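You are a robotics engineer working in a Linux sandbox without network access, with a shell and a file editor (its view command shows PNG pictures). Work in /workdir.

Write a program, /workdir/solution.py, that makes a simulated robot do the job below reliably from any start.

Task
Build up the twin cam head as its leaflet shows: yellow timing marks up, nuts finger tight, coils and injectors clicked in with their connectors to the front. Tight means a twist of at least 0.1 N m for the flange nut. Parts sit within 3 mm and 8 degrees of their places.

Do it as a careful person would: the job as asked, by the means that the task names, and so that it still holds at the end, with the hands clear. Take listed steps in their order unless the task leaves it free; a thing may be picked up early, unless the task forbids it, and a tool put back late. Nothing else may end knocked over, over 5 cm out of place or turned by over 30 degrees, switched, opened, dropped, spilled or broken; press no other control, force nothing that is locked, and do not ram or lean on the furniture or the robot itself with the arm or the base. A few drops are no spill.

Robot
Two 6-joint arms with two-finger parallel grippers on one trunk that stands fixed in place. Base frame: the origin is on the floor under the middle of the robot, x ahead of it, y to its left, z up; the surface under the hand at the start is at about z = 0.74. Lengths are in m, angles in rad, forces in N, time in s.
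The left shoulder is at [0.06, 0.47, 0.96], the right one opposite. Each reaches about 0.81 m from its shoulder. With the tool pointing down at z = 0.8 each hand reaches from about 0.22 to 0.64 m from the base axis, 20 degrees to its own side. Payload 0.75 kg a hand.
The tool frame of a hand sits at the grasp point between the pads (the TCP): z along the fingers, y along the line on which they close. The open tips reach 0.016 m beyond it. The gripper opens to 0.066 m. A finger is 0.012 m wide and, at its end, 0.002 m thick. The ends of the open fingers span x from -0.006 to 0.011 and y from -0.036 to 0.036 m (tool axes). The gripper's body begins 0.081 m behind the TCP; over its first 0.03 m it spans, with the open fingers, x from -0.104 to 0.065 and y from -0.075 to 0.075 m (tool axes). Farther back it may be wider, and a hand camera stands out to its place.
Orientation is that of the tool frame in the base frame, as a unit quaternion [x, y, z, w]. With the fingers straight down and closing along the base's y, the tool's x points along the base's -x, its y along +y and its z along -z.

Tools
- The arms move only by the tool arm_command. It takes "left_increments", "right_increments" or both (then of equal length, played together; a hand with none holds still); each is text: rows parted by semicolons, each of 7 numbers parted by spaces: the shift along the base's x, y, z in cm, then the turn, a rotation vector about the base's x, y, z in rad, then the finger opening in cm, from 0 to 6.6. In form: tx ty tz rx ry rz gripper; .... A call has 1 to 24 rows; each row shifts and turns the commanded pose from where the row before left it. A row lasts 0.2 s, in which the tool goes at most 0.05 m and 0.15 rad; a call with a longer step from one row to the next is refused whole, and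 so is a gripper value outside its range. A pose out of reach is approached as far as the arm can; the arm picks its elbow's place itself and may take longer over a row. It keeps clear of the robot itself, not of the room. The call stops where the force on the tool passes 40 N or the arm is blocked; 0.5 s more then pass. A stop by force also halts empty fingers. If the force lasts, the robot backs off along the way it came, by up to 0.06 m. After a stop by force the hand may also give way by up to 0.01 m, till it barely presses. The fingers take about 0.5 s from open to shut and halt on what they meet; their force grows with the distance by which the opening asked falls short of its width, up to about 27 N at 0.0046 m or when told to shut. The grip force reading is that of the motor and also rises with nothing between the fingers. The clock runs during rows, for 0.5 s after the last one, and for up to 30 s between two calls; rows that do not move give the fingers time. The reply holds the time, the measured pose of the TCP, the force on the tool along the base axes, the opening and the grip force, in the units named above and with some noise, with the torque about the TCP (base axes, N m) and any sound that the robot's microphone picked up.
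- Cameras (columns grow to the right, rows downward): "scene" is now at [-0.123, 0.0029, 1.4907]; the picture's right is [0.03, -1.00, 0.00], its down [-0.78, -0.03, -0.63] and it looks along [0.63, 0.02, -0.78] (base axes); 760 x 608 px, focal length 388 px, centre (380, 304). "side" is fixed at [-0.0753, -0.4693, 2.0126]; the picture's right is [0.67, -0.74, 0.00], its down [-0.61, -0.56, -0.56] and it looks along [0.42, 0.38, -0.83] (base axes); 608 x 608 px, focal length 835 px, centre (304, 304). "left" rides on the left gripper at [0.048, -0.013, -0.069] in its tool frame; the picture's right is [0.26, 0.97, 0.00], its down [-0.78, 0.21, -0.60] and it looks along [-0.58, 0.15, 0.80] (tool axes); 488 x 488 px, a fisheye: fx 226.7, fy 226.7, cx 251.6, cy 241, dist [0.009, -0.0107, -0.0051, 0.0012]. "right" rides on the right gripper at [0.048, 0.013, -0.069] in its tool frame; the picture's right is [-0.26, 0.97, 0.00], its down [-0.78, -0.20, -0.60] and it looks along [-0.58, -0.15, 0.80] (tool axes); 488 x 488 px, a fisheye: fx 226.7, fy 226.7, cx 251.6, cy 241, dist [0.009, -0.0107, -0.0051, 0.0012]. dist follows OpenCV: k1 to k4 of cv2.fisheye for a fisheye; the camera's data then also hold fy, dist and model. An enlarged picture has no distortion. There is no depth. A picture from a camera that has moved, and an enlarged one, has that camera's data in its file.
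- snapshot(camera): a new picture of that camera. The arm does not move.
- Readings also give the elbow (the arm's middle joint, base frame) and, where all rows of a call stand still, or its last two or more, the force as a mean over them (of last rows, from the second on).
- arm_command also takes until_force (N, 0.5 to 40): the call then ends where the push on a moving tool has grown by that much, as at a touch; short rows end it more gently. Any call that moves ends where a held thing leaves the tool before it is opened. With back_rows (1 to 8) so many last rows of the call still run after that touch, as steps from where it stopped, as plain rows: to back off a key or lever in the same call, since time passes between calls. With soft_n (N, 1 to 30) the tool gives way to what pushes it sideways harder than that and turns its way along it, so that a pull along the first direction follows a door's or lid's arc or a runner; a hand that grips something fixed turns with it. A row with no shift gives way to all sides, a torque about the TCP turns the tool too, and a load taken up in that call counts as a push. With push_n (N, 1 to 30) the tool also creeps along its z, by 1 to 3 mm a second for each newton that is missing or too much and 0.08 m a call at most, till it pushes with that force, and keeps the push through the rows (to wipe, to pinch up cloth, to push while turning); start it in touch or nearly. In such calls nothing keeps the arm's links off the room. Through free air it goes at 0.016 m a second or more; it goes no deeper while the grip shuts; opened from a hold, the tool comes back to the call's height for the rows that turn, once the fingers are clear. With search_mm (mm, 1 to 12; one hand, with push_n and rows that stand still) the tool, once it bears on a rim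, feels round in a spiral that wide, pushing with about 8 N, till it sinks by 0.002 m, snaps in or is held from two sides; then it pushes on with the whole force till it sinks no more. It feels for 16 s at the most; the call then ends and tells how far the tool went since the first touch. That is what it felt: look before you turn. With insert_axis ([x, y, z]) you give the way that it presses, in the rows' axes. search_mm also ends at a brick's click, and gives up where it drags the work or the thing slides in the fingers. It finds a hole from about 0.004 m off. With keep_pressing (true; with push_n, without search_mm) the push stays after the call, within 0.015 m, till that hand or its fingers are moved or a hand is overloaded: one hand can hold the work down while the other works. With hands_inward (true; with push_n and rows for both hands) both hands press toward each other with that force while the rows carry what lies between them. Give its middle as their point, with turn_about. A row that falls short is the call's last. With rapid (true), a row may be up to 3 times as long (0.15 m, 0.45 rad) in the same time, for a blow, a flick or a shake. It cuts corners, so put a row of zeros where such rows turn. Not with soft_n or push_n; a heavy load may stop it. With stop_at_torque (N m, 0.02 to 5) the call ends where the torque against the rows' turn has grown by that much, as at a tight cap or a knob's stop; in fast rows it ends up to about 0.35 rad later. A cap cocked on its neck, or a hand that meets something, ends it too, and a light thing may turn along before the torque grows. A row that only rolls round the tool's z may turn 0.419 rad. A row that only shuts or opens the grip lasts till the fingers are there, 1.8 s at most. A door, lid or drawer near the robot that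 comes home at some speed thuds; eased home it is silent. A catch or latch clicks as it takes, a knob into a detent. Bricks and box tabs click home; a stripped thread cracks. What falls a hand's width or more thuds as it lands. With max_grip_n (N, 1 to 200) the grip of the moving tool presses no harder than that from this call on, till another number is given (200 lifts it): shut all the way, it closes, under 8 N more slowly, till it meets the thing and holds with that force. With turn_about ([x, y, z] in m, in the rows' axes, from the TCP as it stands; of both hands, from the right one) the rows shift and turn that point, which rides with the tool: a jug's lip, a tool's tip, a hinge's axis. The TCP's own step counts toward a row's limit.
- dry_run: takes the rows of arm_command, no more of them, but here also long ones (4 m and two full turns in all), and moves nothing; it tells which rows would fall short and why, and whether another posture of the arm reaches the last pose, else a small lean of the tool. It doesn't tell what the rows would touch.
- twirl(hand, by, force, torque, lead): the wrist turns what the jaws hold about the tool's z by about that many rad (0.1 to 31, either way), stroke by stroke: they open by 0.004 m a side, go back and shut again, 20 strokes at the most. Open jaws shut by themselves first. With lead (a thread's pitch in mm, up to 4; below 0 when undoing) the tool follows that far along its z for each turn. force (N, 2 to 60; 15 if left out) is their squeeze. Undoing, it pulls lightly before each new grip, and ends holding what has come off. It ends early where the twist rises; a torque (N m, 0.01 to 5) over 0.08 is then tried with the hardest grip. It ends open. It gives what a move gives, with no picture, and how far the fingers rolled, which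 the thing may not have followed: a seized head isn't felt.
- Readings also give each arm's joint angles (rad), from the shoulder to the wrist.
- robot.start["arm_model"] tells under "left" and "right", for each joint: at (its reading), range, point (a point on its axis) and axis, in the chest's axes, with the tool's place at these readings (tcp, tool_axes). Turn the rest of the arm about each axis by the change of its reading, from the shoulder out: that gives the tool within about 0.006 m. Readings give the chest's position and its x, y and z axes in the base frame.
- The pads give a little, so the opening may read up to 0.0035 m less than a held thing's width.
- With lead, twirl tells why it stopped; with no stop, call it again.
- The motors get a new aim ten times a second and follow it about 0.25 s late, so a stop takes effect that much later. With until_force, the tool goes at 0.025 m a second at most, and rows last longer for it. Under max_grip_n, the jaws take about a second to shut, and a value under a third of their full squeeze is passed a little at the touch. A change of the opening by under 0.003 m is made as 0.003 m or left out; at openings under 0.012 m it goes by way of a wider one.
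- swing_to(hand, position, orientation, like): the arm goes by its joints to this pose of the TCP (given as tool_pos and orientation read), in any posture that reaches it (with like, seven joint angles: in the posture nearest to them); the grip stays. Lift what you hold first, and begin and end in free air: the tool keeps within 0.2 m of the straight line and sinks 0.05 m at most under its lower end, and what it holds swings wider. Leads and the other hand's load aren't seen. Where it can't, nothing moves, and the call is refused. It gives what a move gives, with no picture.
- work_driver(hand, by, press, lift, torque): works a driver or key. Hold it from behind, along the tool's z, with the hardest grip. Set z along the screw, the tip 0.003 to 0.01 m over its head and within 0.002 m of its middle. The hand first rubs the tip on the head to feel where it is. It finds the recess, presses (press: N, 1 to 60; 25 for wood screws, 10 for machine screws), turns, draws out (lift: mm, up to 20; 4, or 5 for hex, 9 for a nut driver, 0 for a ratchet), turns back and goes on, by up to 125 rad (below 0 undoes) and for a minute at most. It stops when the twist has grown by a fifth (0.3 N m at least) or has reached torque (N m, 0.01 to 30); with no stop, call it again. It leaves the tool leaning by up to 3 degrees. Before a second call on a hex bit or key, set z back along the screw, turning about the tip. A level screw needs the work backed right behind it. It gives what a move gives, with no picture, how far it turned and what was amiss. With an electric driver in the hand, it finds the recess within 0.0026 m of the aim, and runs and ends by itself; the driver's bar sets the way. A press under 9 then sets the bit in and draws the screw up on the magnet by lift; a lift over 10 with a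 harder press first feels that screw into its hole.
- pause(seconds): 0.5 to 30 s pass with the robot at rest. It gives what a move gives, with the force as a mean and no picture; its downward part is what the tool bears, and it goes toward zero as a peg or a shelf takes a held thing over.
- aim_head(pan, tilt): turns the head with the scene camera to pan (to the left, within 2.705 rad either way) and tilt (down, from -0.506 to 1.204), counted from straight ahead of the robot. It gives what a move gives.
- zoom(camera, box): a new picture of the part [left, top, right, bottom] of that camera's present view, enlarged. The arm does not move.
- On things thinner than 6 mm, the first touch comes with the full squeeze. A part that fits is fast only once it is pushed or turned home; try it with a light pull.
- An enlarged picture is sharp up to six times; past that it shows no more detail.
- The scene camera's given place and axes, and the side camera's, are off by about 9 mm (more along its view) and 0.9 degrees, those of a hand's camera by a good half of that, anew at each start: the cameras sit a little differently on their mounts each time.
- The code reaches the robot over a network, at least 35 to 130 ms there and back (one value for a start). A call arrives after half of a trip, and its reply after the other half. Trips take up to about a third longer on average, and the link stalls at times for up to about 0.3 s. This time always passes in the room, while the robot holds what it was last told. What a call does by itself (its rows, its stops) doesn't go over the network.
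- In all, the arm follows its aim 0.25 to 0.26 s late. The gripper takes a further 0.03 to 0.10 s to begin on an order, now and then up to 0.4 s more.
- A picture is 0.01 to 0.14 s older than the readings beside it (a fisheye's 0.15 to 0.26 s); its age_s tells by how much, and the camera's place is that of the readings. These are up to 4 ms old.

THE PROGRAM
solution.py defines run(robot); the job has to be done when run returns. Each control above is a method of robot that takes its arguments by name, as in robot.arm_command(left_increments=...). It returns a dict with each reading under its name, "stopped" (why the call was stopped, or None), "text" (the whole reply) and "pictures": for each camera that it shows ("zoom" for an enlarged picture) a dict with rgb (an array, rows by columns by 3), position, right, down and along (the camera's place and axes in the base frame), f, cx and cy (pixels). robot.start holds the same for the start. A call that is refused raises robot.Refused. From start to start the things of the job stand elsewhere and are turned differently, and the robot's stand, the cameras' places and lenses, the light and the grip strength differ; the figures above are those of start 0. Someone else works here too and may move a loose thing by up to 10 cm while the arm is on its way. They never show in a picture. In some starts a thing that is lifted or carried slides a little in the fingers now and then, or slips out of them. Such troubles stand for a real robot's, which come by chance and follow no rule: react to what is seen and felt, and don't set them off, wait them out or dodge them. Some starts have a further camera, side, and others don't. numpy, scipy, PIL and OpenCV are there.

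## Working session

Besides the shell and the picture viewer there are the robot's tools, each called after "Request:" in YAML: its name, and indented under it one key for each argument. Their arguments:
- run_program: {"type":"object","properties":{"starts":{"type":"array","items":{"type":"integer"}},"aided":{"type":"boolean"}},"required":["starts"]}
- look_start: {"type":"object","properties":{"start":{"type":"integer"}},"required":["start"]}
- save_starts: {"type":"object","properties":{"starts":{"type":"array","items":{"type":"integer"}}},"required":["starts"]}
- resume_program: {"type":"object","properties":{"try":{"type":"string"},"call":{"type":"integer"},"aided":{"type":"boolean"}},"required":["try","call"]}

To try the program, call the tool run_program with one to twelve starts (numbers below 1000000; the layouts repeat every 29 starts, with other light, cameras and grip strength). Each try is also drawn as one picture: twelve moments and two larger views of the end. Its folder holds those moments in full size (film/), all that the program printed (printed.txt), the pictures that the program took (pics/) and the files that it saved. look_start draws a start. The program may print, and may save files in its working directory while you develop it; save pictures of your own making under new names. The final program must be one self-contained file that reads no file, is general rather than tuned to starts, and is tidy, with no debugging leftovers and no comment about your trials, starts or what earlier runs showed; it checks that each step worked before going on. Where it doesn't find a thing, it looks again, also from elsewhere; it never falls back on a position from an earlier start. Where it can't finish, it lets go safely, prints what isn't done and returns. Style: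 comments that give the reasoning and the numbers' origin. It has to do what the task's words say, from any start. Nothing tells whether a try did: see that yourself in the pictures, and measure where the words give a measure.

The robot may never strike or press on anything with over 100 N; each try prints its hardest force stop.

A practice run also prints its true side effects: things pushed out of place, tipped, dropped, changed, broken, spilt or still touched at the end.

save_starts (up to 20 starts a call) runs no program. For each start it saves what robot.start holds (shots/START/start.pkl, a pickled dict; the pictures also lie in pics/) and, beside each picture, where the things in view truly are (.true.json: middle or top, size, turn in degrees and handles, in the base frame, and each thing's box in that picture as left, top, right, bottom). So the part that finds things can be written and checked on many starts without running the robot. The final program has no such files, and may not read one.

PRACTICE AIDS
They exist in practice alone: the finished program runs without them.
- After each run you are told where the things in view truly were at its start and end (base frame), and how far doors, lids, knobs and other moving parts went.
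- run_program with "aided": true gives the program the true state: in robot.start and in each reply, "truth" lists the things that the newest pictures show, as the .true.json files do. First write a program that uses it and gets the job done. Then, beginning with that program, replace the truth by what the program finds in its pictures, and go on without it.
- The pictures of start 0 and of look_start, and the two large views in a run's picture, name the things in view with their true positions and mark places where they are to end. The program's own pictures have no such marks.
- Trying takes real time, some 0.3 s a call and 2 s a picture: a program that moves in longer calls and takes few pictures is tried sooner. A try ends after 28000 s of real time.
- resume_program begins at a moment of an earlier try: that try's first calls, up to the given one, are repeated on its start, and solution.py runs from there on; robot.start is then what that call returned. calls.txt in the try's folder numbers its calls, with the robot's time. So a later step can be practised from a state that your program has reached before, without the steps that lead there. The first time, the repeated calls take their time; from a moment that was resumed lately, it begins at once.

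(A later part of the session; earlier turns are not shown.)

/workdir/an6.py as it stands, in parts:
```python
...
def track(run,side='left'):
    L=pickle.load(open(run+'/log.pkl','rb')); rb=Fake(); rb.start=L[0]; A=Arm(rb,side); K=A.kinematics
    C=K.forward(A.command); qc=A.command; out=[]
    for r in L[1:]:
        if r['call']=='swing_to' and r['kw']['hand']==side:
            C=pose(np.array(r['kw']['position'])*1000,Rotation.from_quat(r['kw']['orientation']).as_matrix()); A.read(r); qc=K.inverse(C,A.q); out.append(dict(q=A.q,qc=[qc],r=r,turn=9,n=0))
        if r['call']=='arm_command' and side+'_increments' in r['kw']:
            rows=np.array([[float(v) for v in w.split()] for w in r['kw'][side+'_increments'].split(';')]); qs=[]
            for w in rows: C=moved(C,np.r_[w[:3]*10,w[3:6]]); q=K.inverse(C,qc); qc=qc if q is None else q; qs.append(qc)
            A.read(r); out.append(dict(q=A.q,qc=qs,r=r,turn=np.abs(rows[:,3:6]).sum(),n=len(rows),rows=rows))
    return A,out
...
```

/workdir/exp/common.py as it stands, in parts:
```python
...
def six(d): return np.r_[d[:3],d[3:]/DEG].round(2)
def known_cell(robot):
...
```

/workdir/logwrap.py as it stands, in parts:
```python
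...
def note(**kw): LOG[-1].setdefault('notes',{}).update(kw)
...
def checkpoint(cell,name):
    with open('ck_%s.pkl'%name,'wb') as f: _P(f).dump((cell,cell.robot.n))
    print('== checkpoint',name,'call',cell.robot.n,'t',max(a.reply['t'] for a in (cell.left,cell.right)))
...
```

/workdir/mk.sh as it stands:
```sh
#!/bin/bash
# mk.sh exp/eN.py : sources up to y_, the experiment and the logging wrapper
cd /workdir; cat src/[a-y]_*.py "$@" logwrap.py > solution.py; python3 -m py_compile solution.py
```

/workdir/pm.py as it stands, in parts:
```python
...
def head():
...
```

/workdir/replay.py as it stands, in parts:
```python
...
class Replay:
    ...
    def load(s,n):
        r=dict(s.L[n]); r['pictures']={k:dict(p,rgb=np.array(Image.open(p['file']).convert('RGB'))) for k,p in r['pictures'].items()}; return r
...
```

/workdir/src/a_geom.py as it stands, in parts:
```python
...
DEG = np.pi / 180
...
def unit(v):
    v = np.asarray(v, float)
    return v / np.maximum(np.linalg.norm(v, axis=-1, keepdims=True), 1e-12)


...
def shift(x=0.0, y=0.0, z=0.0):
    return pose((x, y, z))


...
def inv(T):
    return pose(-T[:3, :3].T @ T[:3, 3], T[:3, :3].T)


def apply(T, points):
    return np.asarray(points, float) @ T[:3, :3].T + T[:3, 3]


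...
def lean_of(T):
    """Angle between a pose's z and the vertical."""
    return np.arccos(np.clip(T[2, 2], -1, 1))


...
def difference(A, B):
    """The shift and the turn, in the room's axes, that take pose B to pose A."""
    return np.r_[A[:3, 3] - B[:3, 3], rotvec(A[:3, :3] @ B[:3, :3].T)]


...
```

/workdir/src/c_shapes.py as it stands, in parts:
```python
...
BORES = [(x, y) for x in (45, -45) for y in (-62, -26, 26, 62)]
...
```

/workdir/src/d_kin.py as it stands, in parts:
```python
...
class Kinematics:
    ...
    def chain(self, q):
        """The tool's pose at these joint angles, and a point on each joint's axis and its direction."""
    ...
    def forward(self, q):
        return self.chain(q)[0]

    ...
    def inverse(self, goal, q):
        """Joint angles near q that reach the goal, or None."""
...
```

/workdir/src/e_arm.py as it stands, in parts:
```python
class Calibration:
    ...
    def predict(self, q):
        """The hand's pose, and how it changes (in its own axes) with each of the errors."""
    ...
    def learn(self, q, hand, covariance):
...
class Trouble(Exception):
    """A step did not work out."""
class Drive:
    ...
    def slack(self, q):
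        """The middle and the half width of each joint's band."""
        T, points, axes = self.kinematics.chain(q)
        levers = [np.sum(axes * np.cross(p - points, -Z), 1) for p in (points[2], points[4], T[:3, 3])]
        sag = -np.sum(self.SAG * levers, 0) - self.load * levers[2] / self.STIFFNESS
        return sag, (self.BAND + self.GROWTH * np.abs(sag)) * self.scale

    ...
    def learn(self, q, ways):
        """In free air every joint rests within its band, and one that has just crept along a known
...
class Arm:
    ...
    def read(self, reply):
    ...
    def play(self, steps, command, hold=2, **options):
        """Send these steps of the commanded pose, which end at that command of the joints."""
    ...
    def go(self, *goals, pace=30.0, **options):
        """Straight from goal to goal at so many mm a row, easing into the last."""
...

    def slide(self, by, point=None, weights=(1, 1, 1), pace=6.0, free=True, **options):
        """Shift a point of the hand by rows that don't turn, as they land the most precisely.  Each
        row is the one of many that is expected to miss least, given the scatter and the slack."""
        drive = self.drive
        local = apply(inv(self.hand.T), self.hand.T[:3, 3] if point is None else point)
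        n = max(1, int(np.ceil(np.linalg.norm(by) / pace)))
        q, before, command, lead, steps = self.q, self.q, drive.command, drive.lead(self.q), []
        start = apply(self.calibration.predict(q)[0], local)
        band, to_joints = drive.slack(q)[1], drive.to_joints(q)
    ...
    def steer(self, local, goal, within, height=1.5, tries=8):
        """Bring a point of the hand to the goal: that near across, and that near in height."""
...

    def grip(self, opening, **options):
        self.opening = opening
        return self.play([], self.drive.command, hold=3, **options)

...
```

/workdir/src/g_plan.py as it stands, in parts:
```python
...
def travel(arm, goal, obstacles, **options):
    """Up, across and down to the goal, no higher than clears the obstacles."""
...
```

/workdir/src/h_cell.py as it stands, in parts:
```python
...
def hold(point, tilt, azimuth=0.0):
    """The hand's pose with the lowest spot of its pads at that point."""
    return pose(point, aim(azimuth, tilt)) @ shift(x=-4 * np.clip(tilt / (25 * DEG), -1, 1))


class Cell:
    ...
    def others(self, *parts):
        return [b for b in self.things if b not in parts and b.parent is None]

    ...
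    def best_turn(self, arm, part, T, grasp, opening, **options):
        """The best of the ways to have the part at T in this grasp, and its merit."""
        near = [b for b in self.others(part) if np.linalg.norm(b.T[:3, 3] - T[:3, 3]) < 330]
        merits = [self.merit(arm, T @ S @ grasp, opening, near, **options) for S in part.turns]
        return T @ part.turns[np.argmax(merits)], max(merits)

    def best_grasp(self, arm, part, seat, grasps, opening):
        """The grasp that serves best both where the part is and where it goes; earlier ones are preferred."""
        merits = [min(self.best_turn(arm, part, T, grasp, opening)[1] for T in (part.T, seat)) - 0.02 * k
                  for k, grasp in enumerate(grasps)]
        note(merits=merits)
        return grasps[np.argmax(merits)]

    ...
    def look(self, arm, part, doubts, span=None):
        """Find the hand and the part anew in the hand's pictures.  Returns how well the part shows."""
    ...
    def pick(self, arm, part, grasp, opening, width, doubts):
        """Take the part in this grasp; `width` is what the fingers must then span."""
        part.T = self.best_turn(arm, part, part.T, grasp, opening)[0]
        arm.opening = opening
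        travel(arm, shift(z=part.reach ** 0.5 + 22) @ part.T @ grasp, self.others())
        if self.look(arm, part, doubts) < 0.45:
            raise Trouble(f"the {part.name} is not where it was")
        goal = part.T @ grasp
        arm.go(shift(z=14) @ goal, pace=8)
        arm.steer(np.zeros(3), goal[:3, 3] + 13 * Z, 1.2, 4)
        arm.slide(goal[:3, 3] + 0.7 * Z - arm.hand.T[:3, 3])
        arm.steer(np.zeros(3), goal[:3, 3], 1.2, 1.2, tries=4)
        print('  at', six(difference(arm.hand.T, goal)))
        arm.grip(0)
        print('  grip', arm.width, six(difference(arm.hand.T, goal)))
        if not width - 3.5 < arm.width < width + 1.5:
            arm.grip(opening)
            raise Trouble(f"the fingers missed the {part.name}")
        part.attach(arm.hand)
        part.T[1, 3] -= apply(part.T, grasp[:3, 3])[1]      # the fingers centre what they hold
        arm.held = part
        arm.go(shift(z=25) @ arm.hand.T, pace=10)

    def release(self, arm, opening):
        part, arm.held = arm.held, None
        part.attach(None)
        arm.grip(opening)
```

```bash
cd /workdir && head -85 runs/013_start0/printed.txt | cut -c1-130 | grep -v "chest\|head pan\|joints allow"; ls runs/013_start0/*.png | wc -l
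```

```text
sight 0.75 [ 1.31 -0.73  0.42 -1.01 -0.01  0.25]
sight 0.8 [ 0.03  0.69  0.91  0.1  -0.19  0.1 ]
sight 0.82 [ 0.04  0.29  0.54  0.19 -0.25  0.28]
sight None [0. 0. 0. 0. 0. 0.]
sight 0.82 [-0.    3.56 -0.85 -0.51  1.57 -1.49]
sight 0.74 [ 1.85 -0.69  0.49 -0.18 -0.29  0.01]
== checkpoint cal call 27 t 40.5
t4 tilt 40 [-1.01 -1.03 -1.05 -1.07 -1.09  0.4   0.74  0.56] cpu 2.6
  look tappet marks 0.81 part 0.86 [-0.   -0.07  0.02 -0.04 -0.24 -0.  ]
  at [ 0.32 -0.75  0.62  0.23  0.79  0.36]
  grip 26.599999999999998 [ 0.57 -1.16  0.5   0.14  0.68  0.32]
  travel miss [-4.98 -2.97 -3.74  0.23  0.34 -0.43]
  look tappet marks 0.71 part 0.62 [ 0.24 -0.13  0.56 -0.09  0.48  0.  ]
  go miss [-0.41  0.24 -4.56  0.29  0.21 -0.03]
  steer False 8 [-0.19  0.32 14.74  0.98  1.08 -0.11]
   down [-0.48  0.38 10.84] [11.2 -9.5 -1.6]
   down [-0.43  0.62  7.21] [11.1 -7.4 -0.2]
   down [0.06 0.44 5.79] [-9.3  6.1  1.9]
   down [-0.11  0.62  0.91] [ 6.5 -5.   1. ]
  look tappet marks 0.78 part 0.76 [-0.03 -0.01  1.02  0.04 -0.24 -0.  ]
  in [-0.03  0.01 -2.98]
t5 tilt 40 [-1.   -1.02 -1.04 -1.06  0.51  0.66  0.71  0.68] cpu 2.3
  look tappet marks 0.76 part 0.88 [-0.01 -0.06  0.01 -0.08 -0.12 -0.  ]
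  at [ 0.4   0.56  0.65  0.28  0.49 -0.1 ]
  grip 26.4 [ 0.11  0.94  0.39  0.46  0.7  -0.19]
  travel miss [-0.8  -1.45  0.    0.22  0.09 -0.29]
  look tappet marks 0.74 part 0.79 [ 0.22  0.15  0.07  0.42 -0.85  0.  ]
  go miss [-0.76  1.39 -1.09  0.13  0.12  0.25]
  steer True 2 [ 0.28 -0.09 13.27  0.19  0.07  0.39]
   down [0.34 0.03 8.72] [-14.5   6.9   1.2]
   down [ 0.49 -0.21  4.4 ] [-17.    7.8   1.4]
   down [ 0.38 -0.37  3.34] [ 6.3 -4.   1.1]
   down [ 0.15 -0.54  1.52] [ 8.9 -5.6  0.5]
  look tappet marks 0.81 part 0.83 [ 0.02  0.03  1.05  0.09 -0.34  0.  ]
  in [ 0.04 -0.   -2.95]
t6 tilt 25 [-1.   -1.02  0.04  0.88  0.84  0.8   0.75  0.56] cpu 1.9
  look tappet marks 0.84 part 0.84 [-0.07  0.02  0.02  0.   -0.01 -0.  ]
  at [-0.29 -0.24 -0.21 -0.07 -0.18 -0.09]
  grip 26.599999999999998 [-0.35 -0.17 -0.5  -0.17 -0.03 -0.4 ]
  travel miss [-1.57 -2.89 -1.07 -0.13 -0.06 -0.17]
  look tappet marks 0.74 part 0.65 [ 0.04  0.01 -0.14 -0.52  1.08  0.  ]
  go miss [-1.02  0.63 -2.7   0.21  0.23 -0.18]
  steer True 1 [ 0.44  0.08 14.3   0.02 -0.13 -0.17]
   down [ 1.27 -0.07 12.49] [10.3 -6.  -0.2]
   down [ 3.29 -1.35  9.99] [-9.5  5.6 -0.5]
   down [ 5.25 -2.02  9.49] [-14.8   7.9   0.3]
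   search [12.5  -5.61  9.32] [ 7.  -3.1  8.5] t_elbow: [0.0341, -0.4769, 1.2651]
the left tool went since the first touch: [0.001, 0.0, -0.0006]
  look tappet marks 0.63 part 0.09 [-0.04  0.08  0.25 -0.29 -0.08  0.  ]
  in [ 0.01  0.09 -3.75]
t7 tilt 20 [-1.01 -1.03  0.18  0.06  0.07  0.11  0.   -0.09] cpu 1.6
  look tappet marks 0.81 part 0.60 [ 0.1   0.2  -0.07 -0.11  0.03  0.  ]
  at [-0.43 -0.13 -0.64  0.05 -0.98 -0.04]
  grip 26.4 [-0.45 -0.08 -0.73  0.13 -0.97  0.07]
  travel miss [-1.31 -1.72 -1.58  0.01 -0.28 -0.23]
  look tappet marks 0.61 part 0.64 [-0.26 -0.02  0.5  -0.54  1.33  0.  ]
  go miss [-3.3   0.53 -6.1   0.37  0.7   0.01]
  steer False 8 [-0.22  0.79 10.23  0.06  0.03 -0.04]
   down [0.15 0.63 7.75] [10.9 -7.1  0.5]
   down [-0.19  0.34  3.07] [11.9 -5.6 -1. ]
   down [0.49 0.2  1.2 ] [ 5.6 -4.2  0.9]
   down [ 0.54  0.06 -0.81] [-17.8   9.4   4.7]
  look tappet marks 0.6 part 0.46 [ 0.16  0.17 -1.87 -0.36  0.95  0.  ]
  in [ 0.2   0.12 -5.87]
t0 tilt 25 [-1.01  0.34  0.83  0.85  0.81  0.79  0.73  0.66] cpu 1.7
  look tappet marks 0.79 part 0.72 [-0.01 -0.07  0.04 -0.04 -0.09 -0.  ]
  at [-0.25 -0.06  0.69  0.3   0.73 -0.51]
  grip 26.599999999999998 [ 0.14 -0.56  0.98  0.1   0.61 -0.57]
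  travel miss [-0.59 -1.98 -0.76 -0.16 -0.25 -0.08]
  look tappet marks 0.72 part 0.80 [ 0.39  0.06  0.22  0.03 -0.36 -0.  ]
  go miss [ 1.25  1.15 -0.61  0.1  -0.3  -0.29]
  steer False 8 [-1.14 -0.96 11.45  0.5   0.27  0.07]
   down [ 0.05 -1.3  11.06] [-3.5  2.4  1.2]
   down [-0.3  -1.15  8.8 ] [-9.6  7.4  1.9]
   down [-0.07 -1.2   8.68] [-10.5   7.5   3. ]
   search [ 0.57 -0.55 -3.34] [-3.3  3.8  3. ] first touch: [0.0, 0.0008, -0.012]
stopped in row 2 (left hand): it sank and bears again, or is held from two sides; the commanded pose is now the measured one
  look tappet marks 0.7 part 0.85 [-0.12 -0.2   1.1   0.12  0.01  0.  ]
25
```

```bash
cd /workdir && cat > an11.py <<'EOF'
from an6 import *
A,o=track(sys.argv[1])
for a,b in zip(o,o[1:]):
    if not int(sys.argv[2])<=b['r']['n']<=int(sys.argv[3]): continue
    sag,band=A.drive.slack(b['q']); f=lambda v:' '.join('%4.0f'%x for x in np.clip(v*1000,-99,99))
    print('T' if b['turn'] else ' ','%3d %2d'%(b['r']['n'],b['n']),'dc',f(b['qc'][-1]-a['qc'][-1]),'| dq',f(b['q']-a['q']),'| e',f(b['qc'][-1]-b['q']-sag),'| b %.0f %.0f'%(band[1]*1000,band[2]*1000),'q2 %.2f q4 %.2f'%(b['q'][2],b['q'][4]), b['r']['stopped'] or '')
EOF
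sed -i 's/C=K.forward(A.command); qc=A.command/C=K.forward(A.drive.command); qc=A.drive.command/' an6.py; python3 an11.py runs/013_start0 28 56; python3 an11.py runs/013_start0 100 128
```

```text
T  28 12 dc  -99   99   99   99   99  -99 | dq  -99   99   99   99   99  -99 | e   -1    7   16   16   -9  -13 | b 13 8 q2 1.62 q4 0.70 
T  31  5 dc   -4   29    7   56  -17  -67 | dq   -0   30    3   50  -21  -59 | e   -4    6   19   23   -5  -21 | b 13 8 q2 1.62 q4 0.68 
   32  3 dc    2   -7  -33  -42   18   57 | dq    1    1   -9  -32   13   40 | e   -3   -1   -5   13    1   -4 | b 13 8 q2 1.61 q4 0.69 
   33  4 dc   10   15   45   68  -35  -78 | dq    3    8   19   56  -29  -61 | e    4    5   22   24   -5  -21 | b 13 8 q2 1.63 q4 0.66 
   34  4 dc   -2   20  -38  -20   10   24 | dq   -0   19  -15   -5    6    7 | e    2    7   -1    9   -2   -4 | b 13 8 q2 1.61 q4 0.67 
   35  3 dc    0    0    0    0    0    0 | dq    0    1   -0    5   -0   -5 | e    2    6   -1    4   -2    1 | b 13 8 q2 1.61 q4 0.67 
T  36  6 dc    1  -83   20  -57   24   75 | dq   -1  -57    9  -49   26   59 | e    4  -19   10   -4   -4   17 | b 13 8 q2 1.62 q4 0.69 
T  37 18 dc   99   99  -99  -99   47   99 | dq   99   99  -99  -99   47   99 | e   -1   15   -2   -7   -2    8 | b 16 9 q2 0.74 q4 0.74 
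T  40  5 dc   -8    0   23    9  -28  -10 | dq   -7   10    4    5  -22   -7 | e   -3    5   17   -2   -8    5 | b 16 9 q2 0.74 q4 0.72 
   41  3 dc    5   21  -66  -14   44   19 | dq    0   17  -49  -11   40    9 | e    1    8   -1   -5   -4   15 | b 16 9 q2 0.70 q4 0.76 
   42  3 dc    1   -7   -4   -3   11    4 | dq   -0   -0  -14   -4   16    7 | e    3    1    9   -4  -10   13 | b 16 9 q2 0.68 q4 0.78 
   43  3 dc   -2  -18    7    0   11   -0 | dq    0   -0    2   -1    8   -0 | e    0  -16   14   -3   -6   13 | b 16 9 q2 0.68 q4 0.78 
   44  3 dc   -0    4    9    3  -13   -4 | dq   -0    0    7    1  -10   -0 | e   -0  -12   16   -1  -10    9 | b 16 9 q2 0.69 q4 0.77 
   45  3 dc   -1    6   -7    1    1   -2 | dq    0   -0   -0    0   -0    1 | e   -1   -6    9   -0   -8    6 | b 16 9 q2 0.69 q4 0.77 
   46  3 dc    0   -3    3   -0   -0    1 | dq    0    0    0    0    0    0 | e   -1   -9   12   -0   -9    7 | b 16 9 q2 0.69 q4 0.77 
   47  3 dc    1    4   -5   -1    1    2 | dq   -0    0   -0    1    2    0 | e   -0   -5    7   -2   -9    8 | b 16 9 q2 0.69 q4 0.78 
   48  3 dc   -0   -3    5    1   -2   -1 | dq    0   -0    0    0   -1    0 | e   -1   -8   12   -2  -10    7 | b 16 9 q2 0.69 q4 0.78 
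   49  3 dc   -1   -1   18    4  -16   -5 | dq    0   -1   16    4  -18   -3 | e   -1   -8   13   -2   -8    5 | b 16 9 q2 0.71 q4 0.76 
   50  3 dc    1    1   15    3  -16   -3 | dq   -0   -0   14    3  -17   -6 | e   -0   -7   14   -2   -7    8 | b 16 9 q2 0.72 q4 0.74 
   51  3 dc    0   24  -21    0   -3   -0 | dq   -0    3   -0    1   -5   -0 | e    0   14   -7   -3   -5    8 | b 16 9 q2 0.72 q4 0.74 
   52  3 dc   -1  -11   36    6  -24   -8 | dq    0   -0   19    5  -23   -7 | e   -1    3   11   -1   -7    7 | b 16 9 q2 0.74 q4 0.71 
   53  3 dc    0    0    0    0    0    0 | dq    0   -0    0   -3    4    0 | e   -1    3   11    1  -11    6 | b 16 9 q2 0.74 q4 0.72 
T  54  6 dc   -0  -53  -45  -22   66   27 | dq   -2  -31  -27   -6   55   12 | e   -0  -19   -8  -15   -0   22 | b 16 9 q2 0.71 q4 0.77 
T 101 21 dc  -99  -99   99    6  -99    2 | dq  -99  -99   99   10  -99    6 | e   -5    7  -80   -7   99    7 | b 13 8 q2 1.67 q4 0.53 
T 104  5 dc   -2   29  -18    1  -24   -6 | dq   -1   29   -5    7  -25  -17 | e   -6    6  -93  -13   99   18 | b 13 8 q2 1.67 q4 0.50 
  105  3 dc   -1    1   -7    1    5   -2 | dq   -2    2   -6    1    2   -3 | e   -6    5  -93  -13   99   19 | b 13 8 q2 1.66 q4 0.51 
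  106  3 dc   -1   -1   20   -0  -19   -0 | dq    0    1    1    1  -15    1 | e   -7    3  -74  -14   99   18 | b 13 8 q2 1.66 q4 0.49 
  107  3 dc   -1    0   -2    0    2   -1 | dq   -1    0   -0    0   -0   -1 | e   -7    3  -76  -14   99   18 | b 13 8 q2 1.66 q4 0.49 
  108  4 dc    9   23    9   -5  -32   13 | dq   -0   25    2   -4  -28    4 | e    2    0  -69  -15   99   26 | b 13 8 q2 1.66 q4 0.46 
  109  3 dc    0    0    0    0    0    0 | dq    1    0   -0   -6   -0    7 | e    1    0  -69   -9   99   19 | b 13 8 q2 1.66 q4 0.46 
T 110  6 dc   -0  -73  -21   -2   51    5 | dq    2  -50    3   -8   50   11 | e   -1  -23  -92   -3   99   13 | b 13 8 q2 1.66 q4 0.51 
T 111 20 dc   99   99  -99  -77   99   99 | dq   99   99  -99  -98   99   99 | e   -8   99  -99   18   99  -16 | b 16 9 q2 0.75 q4 1.09 
T 114  5 dc    6  -68   99  -20  -78   13 | dq    4   -7   50  -21  -44   16 | e   -6   54  -99   18   99  -19 | b 16 9 q2 0.80 q4 1.05 
  115  3 dc  -12   24  -22    4   -4  -12 | dq   -3   -0    0    2   -7   -3 | e  -14   78  -99   20   99  -28 | b 16 9 q2 0.80 q4 1.04 
  116  3 dc    0   -9   20   -1  -11    2 | dq    0    0    1   -1  -13   -0 | e  -14   69  -99   20   99  -26 | b 16 9 q2 0.81 q4 1.03 
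  117  3 dc   -1    5  -16    1   11   -2 | dq   -0   -0    0    1    5    1 | e  -15   75  -99   20   99  -29 | b 16 9 q2 0.81 q4 1.04 
  118  3 dc    8   -3    7   -3   -3    9 | dq    0    0   -0   -3    2    1 | e   -7   72  -99   20   99  -20 | b 16 9 q2 0.81 q4 1.04 
  119  3 dc   -1   -2    4    0   -2   -1 | dq    0   -0    0   -0   -2    1 | e   -8   69  -99   20   99  -22 | b 16 9 q2 0.81 q4 1.04 
  120  3 dc   -1    4  -11    1    6   -2 | dq   -0    0   -0    0    2   -1 | e   -9   74  -99   21   99  -23 | b 16 9 q2 0.81 q4 1.04 
  121  3 dc   -0   -1    3    0   -2   -0 | dq    0    0    0    0    0    0 | e   -9   73  -99   21   99  -23 | b 16 9 q2 0.81 q4 1.04 
  122  3 dc    1   -3    6   -0   -3    1 | dq    0   -0    2    0   -2    0 | e   -8   70  -99   20   99  -22 | b 16 9 q2 0.81 q4 1.03 
  123  3 dc   -2  -10   36   -0  -26    1 | dq   -0   -0    9   -0  -14    0 | e  -10   60  -99   20   99  -21 | b 16 9 q2 0.82 q4 1.02 
  124  3 dc    0    1   18   -1  -18    3 | dq    1   -0   17   -1  -21    1 | e  -10   61  -99   20   99  -19 | b 16 9 q2 0.83 q4 1.00 
  125  3 dc    1   -2   28   -2  -26    5 | dq   -0    0    7   -2  -12    3 | e   -9   59  -99   20   99  -17 | b 16 9 q2 0.84 q4 0.99 
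  126  3 dc   -1   26  -33    1    7   -2 | dq    0    6   -5   -0    2    2 | e  -10   79  -99   21   99  -20 | b 16 9 q2 0.84 q4 0.99 
  127  3 dc    0    0    0    0    0    0 | dq    6   -0   -2    2    3   -1 | e  -16   79  -99   19   99  -20 | b 16 9 q2 0.83 q4 0.99 
T 128  6 dc    2  -36  -84    6   90  -15 | dq   -2  -28  -28    7   56  -10 | e  -12   71  -99   18   99  -25 | b 16 9 q2 0.81 q4 1.05 
```

```bash
cd /workdir && cat exp/e3.py exp/e4.py | cut -c1-200; python3 an11.py runs/008_start1 0 400 | awk 'NR%1==0' | cut -c1-112 | sed -n '1,400p' > tmp/008.txt; wc -l tmp/008.txt
```

```text
def experiment(robot):
    side='left'
    T=pose((560,200,960),aim(-30*DEG,40*DEG))
    r=robot.swing_to(hand=side,position=list(T[:3,3]/1000),orientation=list(Rotation.from_matrix(T[:3,:3]).as_quat()))
    def cmd(tag,rows,**kw):
        r=robot.arm_command(left_increments=';'.join(' '.join('%.6f'%x for x in list(w)+[6.6]) for w in rows),**kw); note(tag=tag)
    z=[0]*6
    for i in range(16): cmd('tinyrot',[[0,0,0,0,0,1e-5*(-1)**i],z,z])
    for i in range(16): cmd('tinyshift',[[0,1e-3*(-1)**i,0,0,0,0],z,z])
    for i in range(16): cmd('rot.002',[[0,0,0,0,0,2e-3*(-1)**i],z,z])
    for i in range(16): cmd('shift.5',[[0,.05*(-1)**i,0,0,0,0],z,z])
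    a=T[:3,2]
    for i in range(24): cmd('roll.002',[[0,0,0,*(a*.002)],z,z])
    for i in range(24): cmd('roll-.004',[[0,0,0,*(a*-.004)],z,z])
    for i in range(16): cmd('roll.03',[[0,0,0,*(a*.03*(-1)**i)],z,z])
    for i in range(16): cmd('roll.03x4',[[0,0,0,*(a*.01*(-1)**i)]]*3+[z]*8)
    for i in range(16): cmd('y15',[[0,.5*(-1)**i,0,0,0,0]]*3+[z,z])
def experiment(robot):
    side='left'
    T=pose((560,200,960),aim(-30*DEG,40*DEG))
    r=robot.swing_to(hand=side,position=list(T[:3,3]/1000),orientation=list(Rotation.from_matrix(T[:3,:3]).as_quat()))
    def cmd(tag,rows,**kw):
        r=robot.arm_command(left_increments=';'.join(' '.join('%.6f'%x for x in list(w)+[6.6]) for w in rows),**kw); note(tag=tag)
    z=[0]*6; a=T[:3,2]
    for i in range(12):
        cmd('A+',[[0,0,0,*(a*.05)]]+[[0,.5,0,0,0,0]]*3+[z,z]); cmd('A-',[[0,0,0,*(-a*.05)]]+[[0,-.5,0,0,0,0]]*3+[z,z])
    for i in range(20):
        cmd('B+',[[0,0,0,*(a*(.05+.002*i))]]+[[0,.5,0,0,0,0]]*3+[z,z]); cmd('B-',[[0,0,0,*(-a*(.05+.002*i))]]+[[0,-.5,0,0,0,0]]*3+[z,z])
    for i in range(12):
        cmd('C+',[[0,.5,0,*(a*.02)]]*3+[z,z]); cmd('C-',[[0,-.5,0,*(-a*.02)]]*3+[z,z])
    for i in range(12):
        cmd('D+',[[0,.5,0,*(a*.001)]]*3+[z,z]); cmd('D-',[[0,-.5,0,*(-a*.001)]]*3+[z,z])
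160 tmp/008.txt
```

```bash
cd /workdir && sed -n '65,112p' tmp/008.txt | cut -c3-104
```

```text
 66  3 dc   -0    0   -0   -0    0   -2 | dq    0    0    0    0    0    0 | e   -4   12   10    1   -
 67  3 dc    0   -0    0   -0   -0   -2 | dq    0    0    0    0    0    0 | e   -4   12   10    1   -
 68  3 dc    0   -0    0   -0   -0   -2 | dq    0    0    0    0    0    0 | e   -4   12   10    1   -
 69  3 dc    0   -0    0   -0   -0   -2 | dq    0    0    3    0   -5   -1 | e   -4   11    7    1    
 70  3 dc    0   -0    0   -0   -0   -2 | dq    0    0    0    0    0    0 | e   -4   11    7    1    
 71  3 dc    0   -0    0   -0   -0   -2 | dq    0    0    0    0    0    0 | e   -4   11    7    1    
 72  3 dc    0   -0    0   -0   -0   -2 | dq    0    0   -0   -0    3  -10 | e   -4   11    7    1   -
 73  3 dc    0   -0    0   -0   -0   -2 | dq    0    0    0    0    0    0 | e   -4   11    7    1   -
 74  3 dc    0   -0    0   -0   -0   -2 | dq    0    0    0    0    0    0 | e   -4   11    7    1   -
 75  3 dc    0   -0    0   -0   -0   -2 | dq    0    0    0    0    0    0 | e   -4   11    7    1   -
 76  3 dc    0   -0    0   -0   -0   -2 | dq    0    0    0    0    0    0 | e   -4   11    7    1   -
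 77  3 dc    0   -0    0   -0   -0   -2 | dq   -1   -0    0   12   -1  -22 | e   -3   11    7  -11    
 78  3 dc    0   -0    0   -0   -0   -2 | dq    0    0    0    0   -0   -0 | e   -3   11    7  -11    
 79  3 dc    0   -0    0   -0   -0   -2 | dq    0    0    0    0    0    0 | e   -3   11    7  -11    
 80  3 dc    0   -0    0   -0   -0   -2 | dq    0   -1    2   -1   -2   -2 | e   -3   12    4  -10    
 81  3 dc    0   -0    0   -0   -0   -2 | dq    0    0    0    0    0    0 | e   -3   12    4  -10    
 82  3 dc    0   -0    0   -0   -0   -2 | dq    0    0    0    0    0    0 | e   -3   12    4  -10    
 83  3 dc    0   -0    0   -0   -0   -2 | dq   -0    1   -0  -13    4    1 | e   -3   11    5    3   -
 84  3 dc    0   -0    0   -0   -0   -2 | dq   -0   -1    0    6   -5   -5 | e   -3   12    4   -3    
 85  3 dc    0   -0    0   -0   -0   -2 | dq    0    0    0    0    0    0 | e   -3   12    4   -3    
 86  3 dc    0   -0    0   -0   -0   -2 | dq    0    0    0    0    0    0 | e   -3   12    4   -3    
 87  3 dc    0   -0    0   -0   -0   -2 | dq    0    0    0    0    0    0 | e   -3   12    4   -3    
 88  3 dc    0   -0    0   -0   -0   -2 | dq    0    1   -1    9   -0  -19 | e   -3   11    5  -13    
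 89  3 dc    0   -0    0   -0   -0   -2 | dq    0    0    0    0    0    0 | e   -3   11    5  -13    
 90  3 dc   -0    0   -0    0    0    4 | dq    0    0    0    0    0    0 | e   -3   11    5  -13    
 91  3 dc   -0    0   -0    0    0    4 | dq   -0   -0    1   -5   -1   10 | e   -3   11    4   -7    
 92  3 dc   -0    0   -0    0    0    4 | dq    0    0    0    0    0    0 | e   -3   11    4   -7    
 93  3 dc   -0    0   -0    0    0    4 | dq   -0   -0   -0    5   -0   -0 | e   -3   11    4  -12    
 94  3 dc   -0    0   -0    0    0    4 | dq    0    0    0    0    0    0 | e   -3   11    4  -12    
 95  3 dc   -0    0   -0    0    0    4 | dq    0    0    0   -5   -0   14 | e   -3   11    4   -7    
 96  3 dc   -0    0   -0    0    0    4 | dq    0    0    0    0    0    0 | e   -3   11    4   -7    
 97  3 dc   -0    0   -0    0    0    4 | dq    0    0    0    0    0    0 | e   -3   11    4   -7    
 98  3 dc   -0    0   -0    0    0    4 | dq   -0    0    0   -3    0   15 | e   -2   11    4   -4    
 99  3 dc   -0    0   -0    0    0    4 | dq    0   -0    0   -1    0    2 | e   -2   11    3   -3    
100  3 dc   -0    0   -0    0    0    4 | dq   -0    0   -0    5   -0    0 | e   -2   11    4   -7    
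101  3 dc   -0    0   -0    0    0    4 | dq    0    0    0    0    0    0 | e   -2   11    4   -7    
102  3 dc   -0    0   -0    0    0    4 | dq    0   -0    0   -7    0   19 | e   -2   11    3    0    
103  3 dc   -0    0   -0    0    0    4 | dq    0    0    0    0    0    0 | e   -2   11    3    0    
104  3 dc   -0    0   -0    0    0    4 | dq    0    0    0    4   -0    0 | e   -3   11    3   -3    
105  3 dc   -0    0   -0    0    0    4 | dq    0    0    0    0    0    0 | e   -3   11    3   -3    
106  3 dc   -0    0   -0    0    0    4 | dq   -0    0   -0   -5    1   18 | e   -2   11    3    2    
107  3 dc   -0    0   -0    0    0    4 | dq    0    0    0    0   -0   -0 | e   -2   11    3    2    
108  3 dc   -0    0   -0    0    0    4 | dq   -0   -0    0    4    1    1 | e   -2   11    3   -2    
109  3 dc   -0    0   -0    0    0    4 | dq    0    0    0    0    0    0 | e   -2   11    3   -2    
110  3 dc   -0    0   -0    0    0    4 | dq    1   -0   -0   -6   -0   18 | e   -3   11    3    4    
111  3 dc   -0    0   -0    0    0    4 | dq    0    0    0    0    0    0 | e   -3   11    3    4    
112  3 dc   -0    0   -0    0    0    4 | dq    0   -0    0    0   -0    2 | e   -3   11    3    4    
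113  3 dc   -0    0   -0    0    0    4 | dq   -0    0    0    4   -0    1 | e   -3   11    3   -0    
```

```bash
cd /workdir && cat > an12.py <<'EOF'
from an6 import *
R=[]
for run in ('runs/012_start0','runs/012_start2'):
  for side in ('left','right'):
    A,o=track(run,side); K=A.kinematics; blk=-1
    for a,b in zip(o,o[1:]):
        if a['n']==0: blk+=1; continue
        if b['n']==0: continue
        dq=b['q']-a['q']
        if min(abs(dq[1]),abs(dq[2]))<0.003: continue
        sag,band=A.drive.slack(b['q']); res=b['q']+sag+np.sign(dq)*band-b['qc'][-1]
        T,pts,ax=K.chain(b['q']); w=pts[4]; d=sum(np.cross(ax[j],w-pts[j])*res[j] for j in (1,2))   # wrist error in the arm's plane
        rad=unit((w-K.shoulder)*(1,1,0)); C=K.forward(b['qc'][-1])[:3,3]; M=np.array(a['r'][side+'_tool_pos'])*1000
        R.append((run+side+str(blk),d@rad,d[2],rad,C,M,b['rows'][0,:3]*10,K.forward(a['qc'][-1])[:3,3]))
keys=np.array([r[0] for r in R]); y=np.array([r[1:3] for r in R])
for k in set(keys): y[keys==k]-=y[keys==k].mean(0)
print(len(y),y.std(0))
rad=np.array([r[3] for r in R]); C=np.array([r[4] for r in R]); M=np.array([r[5] for r in R]); D=np.array([r[6] for r in R])
for name,v in (('abs',C),('rel',C-M),('inc',D)):
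    for s in (0.5,1,2):
        e=np.round(v/s)*s-v; print(name,s,np.corrcoef(np.sum(e*rad,1),y[:,0])[0,1].round(2),np.corrcoef(e[:,2],y[:,1])[0,1].round(2))
print('lag',np.corrcoef(np.sum(unit(D)*rad,1),y[:,0])[0,1],np.corrcoef(unit(D)[:,2],y[:,1])[0,1])
best=[]
for s in np.arange(0.3,3,0.001):
    z=np.abs(np.mean(y[:,1]*np.exp(2j*np.pi*C[:,2]/s)))/y[:,1].std(); best.append((z,s))
print(sorted(best)[-3:]); print(np.histogram(y[:,0],np.arange(-1.5,1.6,.25))[0])
EOF
python3 an12.py
```

```text
312 [0.5  1.15]
abs 0.5 0.02 0.05
abs 1 -0.19 -0.01
abs 2 -0.07 -0.08
rel 0.5 0.06 0.02
rel 1 0.04 0.01
rel 2 0.01 -0.01
inc 0.5 -0.07 -0.04
inc 1 0.01 -0.1
inc 2 -0.1 0.0
lag -0.020320706177165585 0.028842038257013338
[(np.float64(0.1269629881963212), np.float64(2.2550000000000017)), (np.float64(0.12700087560920195), np.float64(2.2570000000000014)), (np.float64(0.12710641106516665), np.float64(2.2560000000000016))]
[ 2  3 13 21 44 79 68 44 22  7  6  1]
```

```bash
cd /workdir && cat >> an12.py <<'EOF'
print('---')
for ax in (0,1):
    best=[]
    for s in np.arange(0.2,3,0.0005):
        z=np.mean(y[:,0]*np.sign(rad[:,ax])*np.exp(2j*np.pi*C[:,ax]/s))/y[:,0].std(); best.append((round(abs(z),3),round(s,4),round(np.angle(z),2)))
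    print(sorted(best)[-4:])
for k in sorted(set(keys)):
    m=keys==k; print(k[-12:],m.sum(),y[m].std(0),[ (round(abs(z),2),round(np.angle(z),1)) for ax in (0,1) for z in [np.mean(y[m,0]*np.sign(rad[m,ax])*np.exp(2j*np.pi*C[m,ax]))/y[m,0].std()]])
EOF
python3 an12.py | sed -n '/---/,$p' | sed 's/np.float64//g'
```

```text
---
[((0.168), (1.3895), (1.45)), ((0.168), (1.3905), (-0.52)), ((0.169), (1.39), (0.47)), ((0.172), (0.7245), (-3.13))]
[((0.155), (2.386), (2.13)), ((0.155), (2.3865), (2.17)), ((0.161), (0.4385), (3.06)), ((0.203), (0.4775), (-2.84))]
_start0left0 13 [0.49 0.4 ] [((0.31), (1.5)), ((0.41), (2.9))]
_start0left1 12 [0.37 0.58] [((0.39), (0.9)), ((0.21), (-2.4))]
_start0left2 8 [0.59 0.65] [((0.22), (-3.0)), ((0.4), (2.1))]
_start0left3 9 [0.43 0.68] [((0.22), (-1.5)), ((0.18), (-0.4))]
_start0left4 16 [0.55 0.68] [((0.4), (0.6)), ((0.17), (0.2))]
_start0left5 10 [0.54 0.29] [((0.53), (2.0)), ((0.36), (2.2))]
start0right0 10 [0.46 0.43] [((0.3), (0.4)), ((0.41), (0.6))]
start0right1 14 [0.56 0.57] [((0.3), (-1.2)), ((0.29), (0.5))]
start0right2 18 [0.47 0.69] [((0.34), (1.5)), ((0.39), (-1.7))]
start0right3 10 [0.44 0.52] [((0.09), (2.1)), ((0.42), (-1.1))]
start0right4 11 [0.39 0.61] [((0.29), (-0.9)), ((0.24), (-1.3))]
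start0right5 21 [0.58 0.62] [((0.28), (1.9)), ((0.37), (1.7))]
_start2left0 14 [0.32 0.55] [((0.18), (-2.2)), ((0.53), (-1.0))]
_start2left1 12 [1.3  5.24] [((0.32), (2.5)), ((0.12), (2.0))]
_start2left2 6 [0.34 0.38] [((0.53), (-2.8)), ((0.35), (2.0))]
_start2left3 12 [0.47 0.34] [((0.11), (-1.9)), ((0.24), (1.7))]
_start2left4 19 [0.44 0.52] [((0.1), (1.5)), ((0.22), (-0.0))]
_start2left5 12 [0.36 0.55] [((0.34), (1.5)), ((0.18), (3.1))]
start2right0 9 [0.3 0.4] [((0.09), (-2.0)), ((0.53), (2.5))]
start2right1 17 [0.32 0.4 ] [((0.25), (1.0)), ((0.18), (-0.1))]
start2right2 18 [0.29 0.39] [((0.11), (2.7)), ((0.14), (2.7))]
start2right3 9 [0.27 0.41] [((0.17), (2.3)), ((0.37), (-0.4))]
start2right4 10 [0.47 0.49] [((0.26), (1.2)), ((0.41), (-0.6))]
start2right5 22 [0.41 0.46] [((0.24), (-0.6)), ((0.11), (1.6))]
```

```bash
cd /workdir && python3 - <<'EOF'
s=open('src/e_arm.py').read()
a=s.index('    def slide('); b=s.index('    def grip(')
s=s[:a]+'''    def slide(self, points, by, upright=0.5, pace=6.0, free=True, **options):
        """Shift these points of the hand by rows that don't turn, as they land the most precisely.
        Each row is the one of many that is expected to miss least, given the scatter and the slack;
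        a miss in height counts `upright` times as much as one across."""
        drive, points = self.drive, np.reshape(points, (-1, 3))
        by = np.broadcast_to(by, points.shape)
        n = max(1, int(np.ceil(np.linalg.norm(by.mean(0)) / pace)))
        q, before, command, lead, steps = self.q, self.q, drive.command, drive.lead(self.q), []
        start = apply(self.calibration.predict(q)[0], points)
        band, to_joints = drive.slack(q)[1], drive.to_joints(q)
        draws = self.random.normal(size=(24, 18))
        errors = draws[:, :15] @ np.linalg.cholesky(drive.covariance + 1e-12 * np.eye(15)).T
        scatter = errors[:, :6] + errors[:, 6:9] @ to_joints[:, 3:].T + drive.SHIFT_SCATTER * draws[:, 15:] @ to_joints[:, :3].T
        scatter = np.vstack([scatter, -scatter])[:, None]
        weights = np.tile((1, 1, upright), len(points)) / np.sqrt(len(points))
        for k in range(1, n + 1):
            T, slopes = self.calibration.predict(q)
            wanted = start + by * k / n - apply(T, points)
            effect = np.vstack([T[:3, :3] @ (slopes[:3, :6] + np.cross(slopes[3:, :6].T, p).T) for p in points])
            to_joints, step = drive.to_joints(command)[:, :3], wanted.mean(0)
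            for spread in (8, 3, 1.2, 0.5):
                tries = np.vstack([step, step + self.random.normal(0, spread, (200, 3))])
                total = lead + scatter + tries @ to_joints.T
                misses = ((total - np.clip(total, -band, band)) @ effect.T - wanted.ravel()) * weights
                step = tries[np.argmin(np.sum(misses ** 2, 2).mean(0) + 0.001 * np.sum((tries - wanted.mean(0)) ** 2, 1))]
            total = lead + to_joints @ step
            lead = np.clip(total, -band, band)
            q = q + total - lead
            command = self.kinematics.inverse(shift(*step) @ self.kinematics.forward(command), command)
            if command is None:
                raise Trouble(f"the {self.side} arm is at the end of its reach")
            steps.append(np.r_[step, 0, 0, 0])
        done = self.play(steps, command, **options)
        note(slide=(by.mean(0), (apply(self.calibration.predict(q)[0], points) - start).mean(0), (apply(self.calibration.predict(self.q)[0], points) - start).mean(0), free))
        if done and free:
            drive.learn(self.q, np.sign(self.q - before) * (np.abs(self.q - before) > 0.002))
        return done

    def sink(self, points, goals, within, above=0.0, tries=10):
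        """Bring these points of the hand down to a little above their goals and that near across.
        The way is corrected while going down, since joints that keep their way are the most exact."""
        for _ in range(tries):
            misses = np.reshape(goals - apply(self.hand.T, points), (-1, 3))
            height, off = -misses[:, 2].max() - above, np.linalg.norm(misses[:, :2], axis=1).max()
            if off < within and -1.0 < height < 1.3:
                return True
            misses[:, 2] = -max(height * 0.6, min(height, 2.5)) if height > 0.5 else 0.5 - height + 2.5 * (off > within)
            self.slide(points, misses)
        return False

'''+s[b:]
open('src/e_arm.py','w').write(s)
s=open('src/h_cell.py').read()
s=s.replace('''        arm.go(shift(z=14) @ goal, pace=8)
        arm.steer(np.zeros(3), goal[:3, 3] + 13 * Z, 1.2, 4)
        arm.slide(goal[:3, 3] + 0.7 * Z - arm.hand.T[:3, 3])
        arm.steer(np.zeros(3), goal[:3, 3], 1.2, 1.2, tries=4)
''','''        arm.go(shift(z=14) @ goal, pace=8)
        arm.sink(np.zeros(3), goal[:3, 3], 1.3, tries=7)
''')
s+='''
    def enter(self, arm, points, rims, depth, within=0.7):
        """Lower these points of the held part through these rims, that deep.  A part that stops
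        short is lifted out again: pushing on would only skid it or wedge it."""
        part = arm.held
        local = apply(part.T, points)
        arm.sink(local, rims, within, above=1.8)
        misses = np.reshape(rims - apply(arm.hand.T, local), (-1, 3))
        print('   poised', -misses.ravel())
        stuck = 0
        while stuck < 2:
            before = misses[:, 2].mean()
            if before > depth - 1:
                return True
            misses[:, :2] *= 0.6
            misses[:, 2] = -min(max(3.5, 2.5 - before), depth + 1 - before)
            arm.slide(local, misses, free=False)
            misses = np.reshape(rims - apply(arm.hand.T, local), (-1, 3))
            print('   down', -misses.ravel(), arm.force[2])
            stuck = stuck + 1 if misses[:, 2].mean() < before + 0.7 else 0
        return False
'''
open('src/h_cell.py','w').write(s)
EOF
cat > exp/e8.py <<'EOF'
def experiment(robot):
    c=known_cell(robot); W=c.W; L=c.left; head=c.head
    checkpoint(c,'cal')
    order=['t4','t5','t6','t7','t0','t1','t2','t3']
    for (bx,by),name in zip(BORES,order):
        t=W[name]; seat=head.T@shift(bx,by,71); c.marks.remove(t)
        grasp=c.best_grasp(L,t,seat@shift(z=3),[hold((0,0,14),tilt) for tilt in np.arange(10,46,5)*DEG],34)
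        print(name,'tilt %.0f'%(180-lean_of(grasp)/DEG))
        c.pick(L,t,grasp,38,27.9,[1.5,1.5,.3,.005,.005,.001])
        seat=c.best_turn(L,t,seat@shift(z=3),inv(t.T),34)[0]@shift(z=-3)
        travel(L,shift(z=27)@seat@inv(t.T),c.others()); print('  travel miss',six(difference(t.world,shift(z=27)@seat)))
        for k in range(4):
            c.look(L,t,[1,1,1,.04,.04,.001])
            L.go(shift(z=21)@seat@inv(t.T),pace=8); print('  go miss',six(difference(t.world,shift(z=21)@seat)))
            n=robot.n; ok=c.enter(L,np.zeros(3),apply(seat,13*Z),9); print('  ENTER',ok,robot.n-n,six(difference(t.world,seat)))
            if ok: break
            L.go(shift(z=27)@seat@inv(t.T),pace=8)
        c.release(L,35); L.go(shift(z=25)@L.hand.T,pace=10); t.T=seat.copy()
        c.look(L,t,[.3,.3,4,.01,.01,.001]); print('  in',t.T[:3,3]-seat[:3,3]); c.marks.append(t)
    L.go(shift(z=60,x=-40)@L.hand.T)
    checkpoint(c,'tappets')
EOF
cat > ansl.py <<'EOF'
import pickle,sys,numpy as np
np.set_printoptions(precision=2,suppress=True,linewidth=200)
S=[r['notes']['slide'] for run in sys.argv[1:] for r in pickle.load(open(run+'/log.pkl','rb')) if 'slide' in r.get('notes',{})]
for free in (True,False):
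    w,p,a=(np.array([s[i] for s in S if s[3]==free]) for i in range(3)); print(free,len(w),'plan-want',np.sqrt(((p-w)**2).mean(0)),'act-plan',np.sqrt(((a-p)**2).mean(0)),'bias',(a-p).mean(0),'median',np.median(abs(a-p),0))
EOF
./mk.sh exp/common.py exp/e8.py
```

```text
(no output)
```

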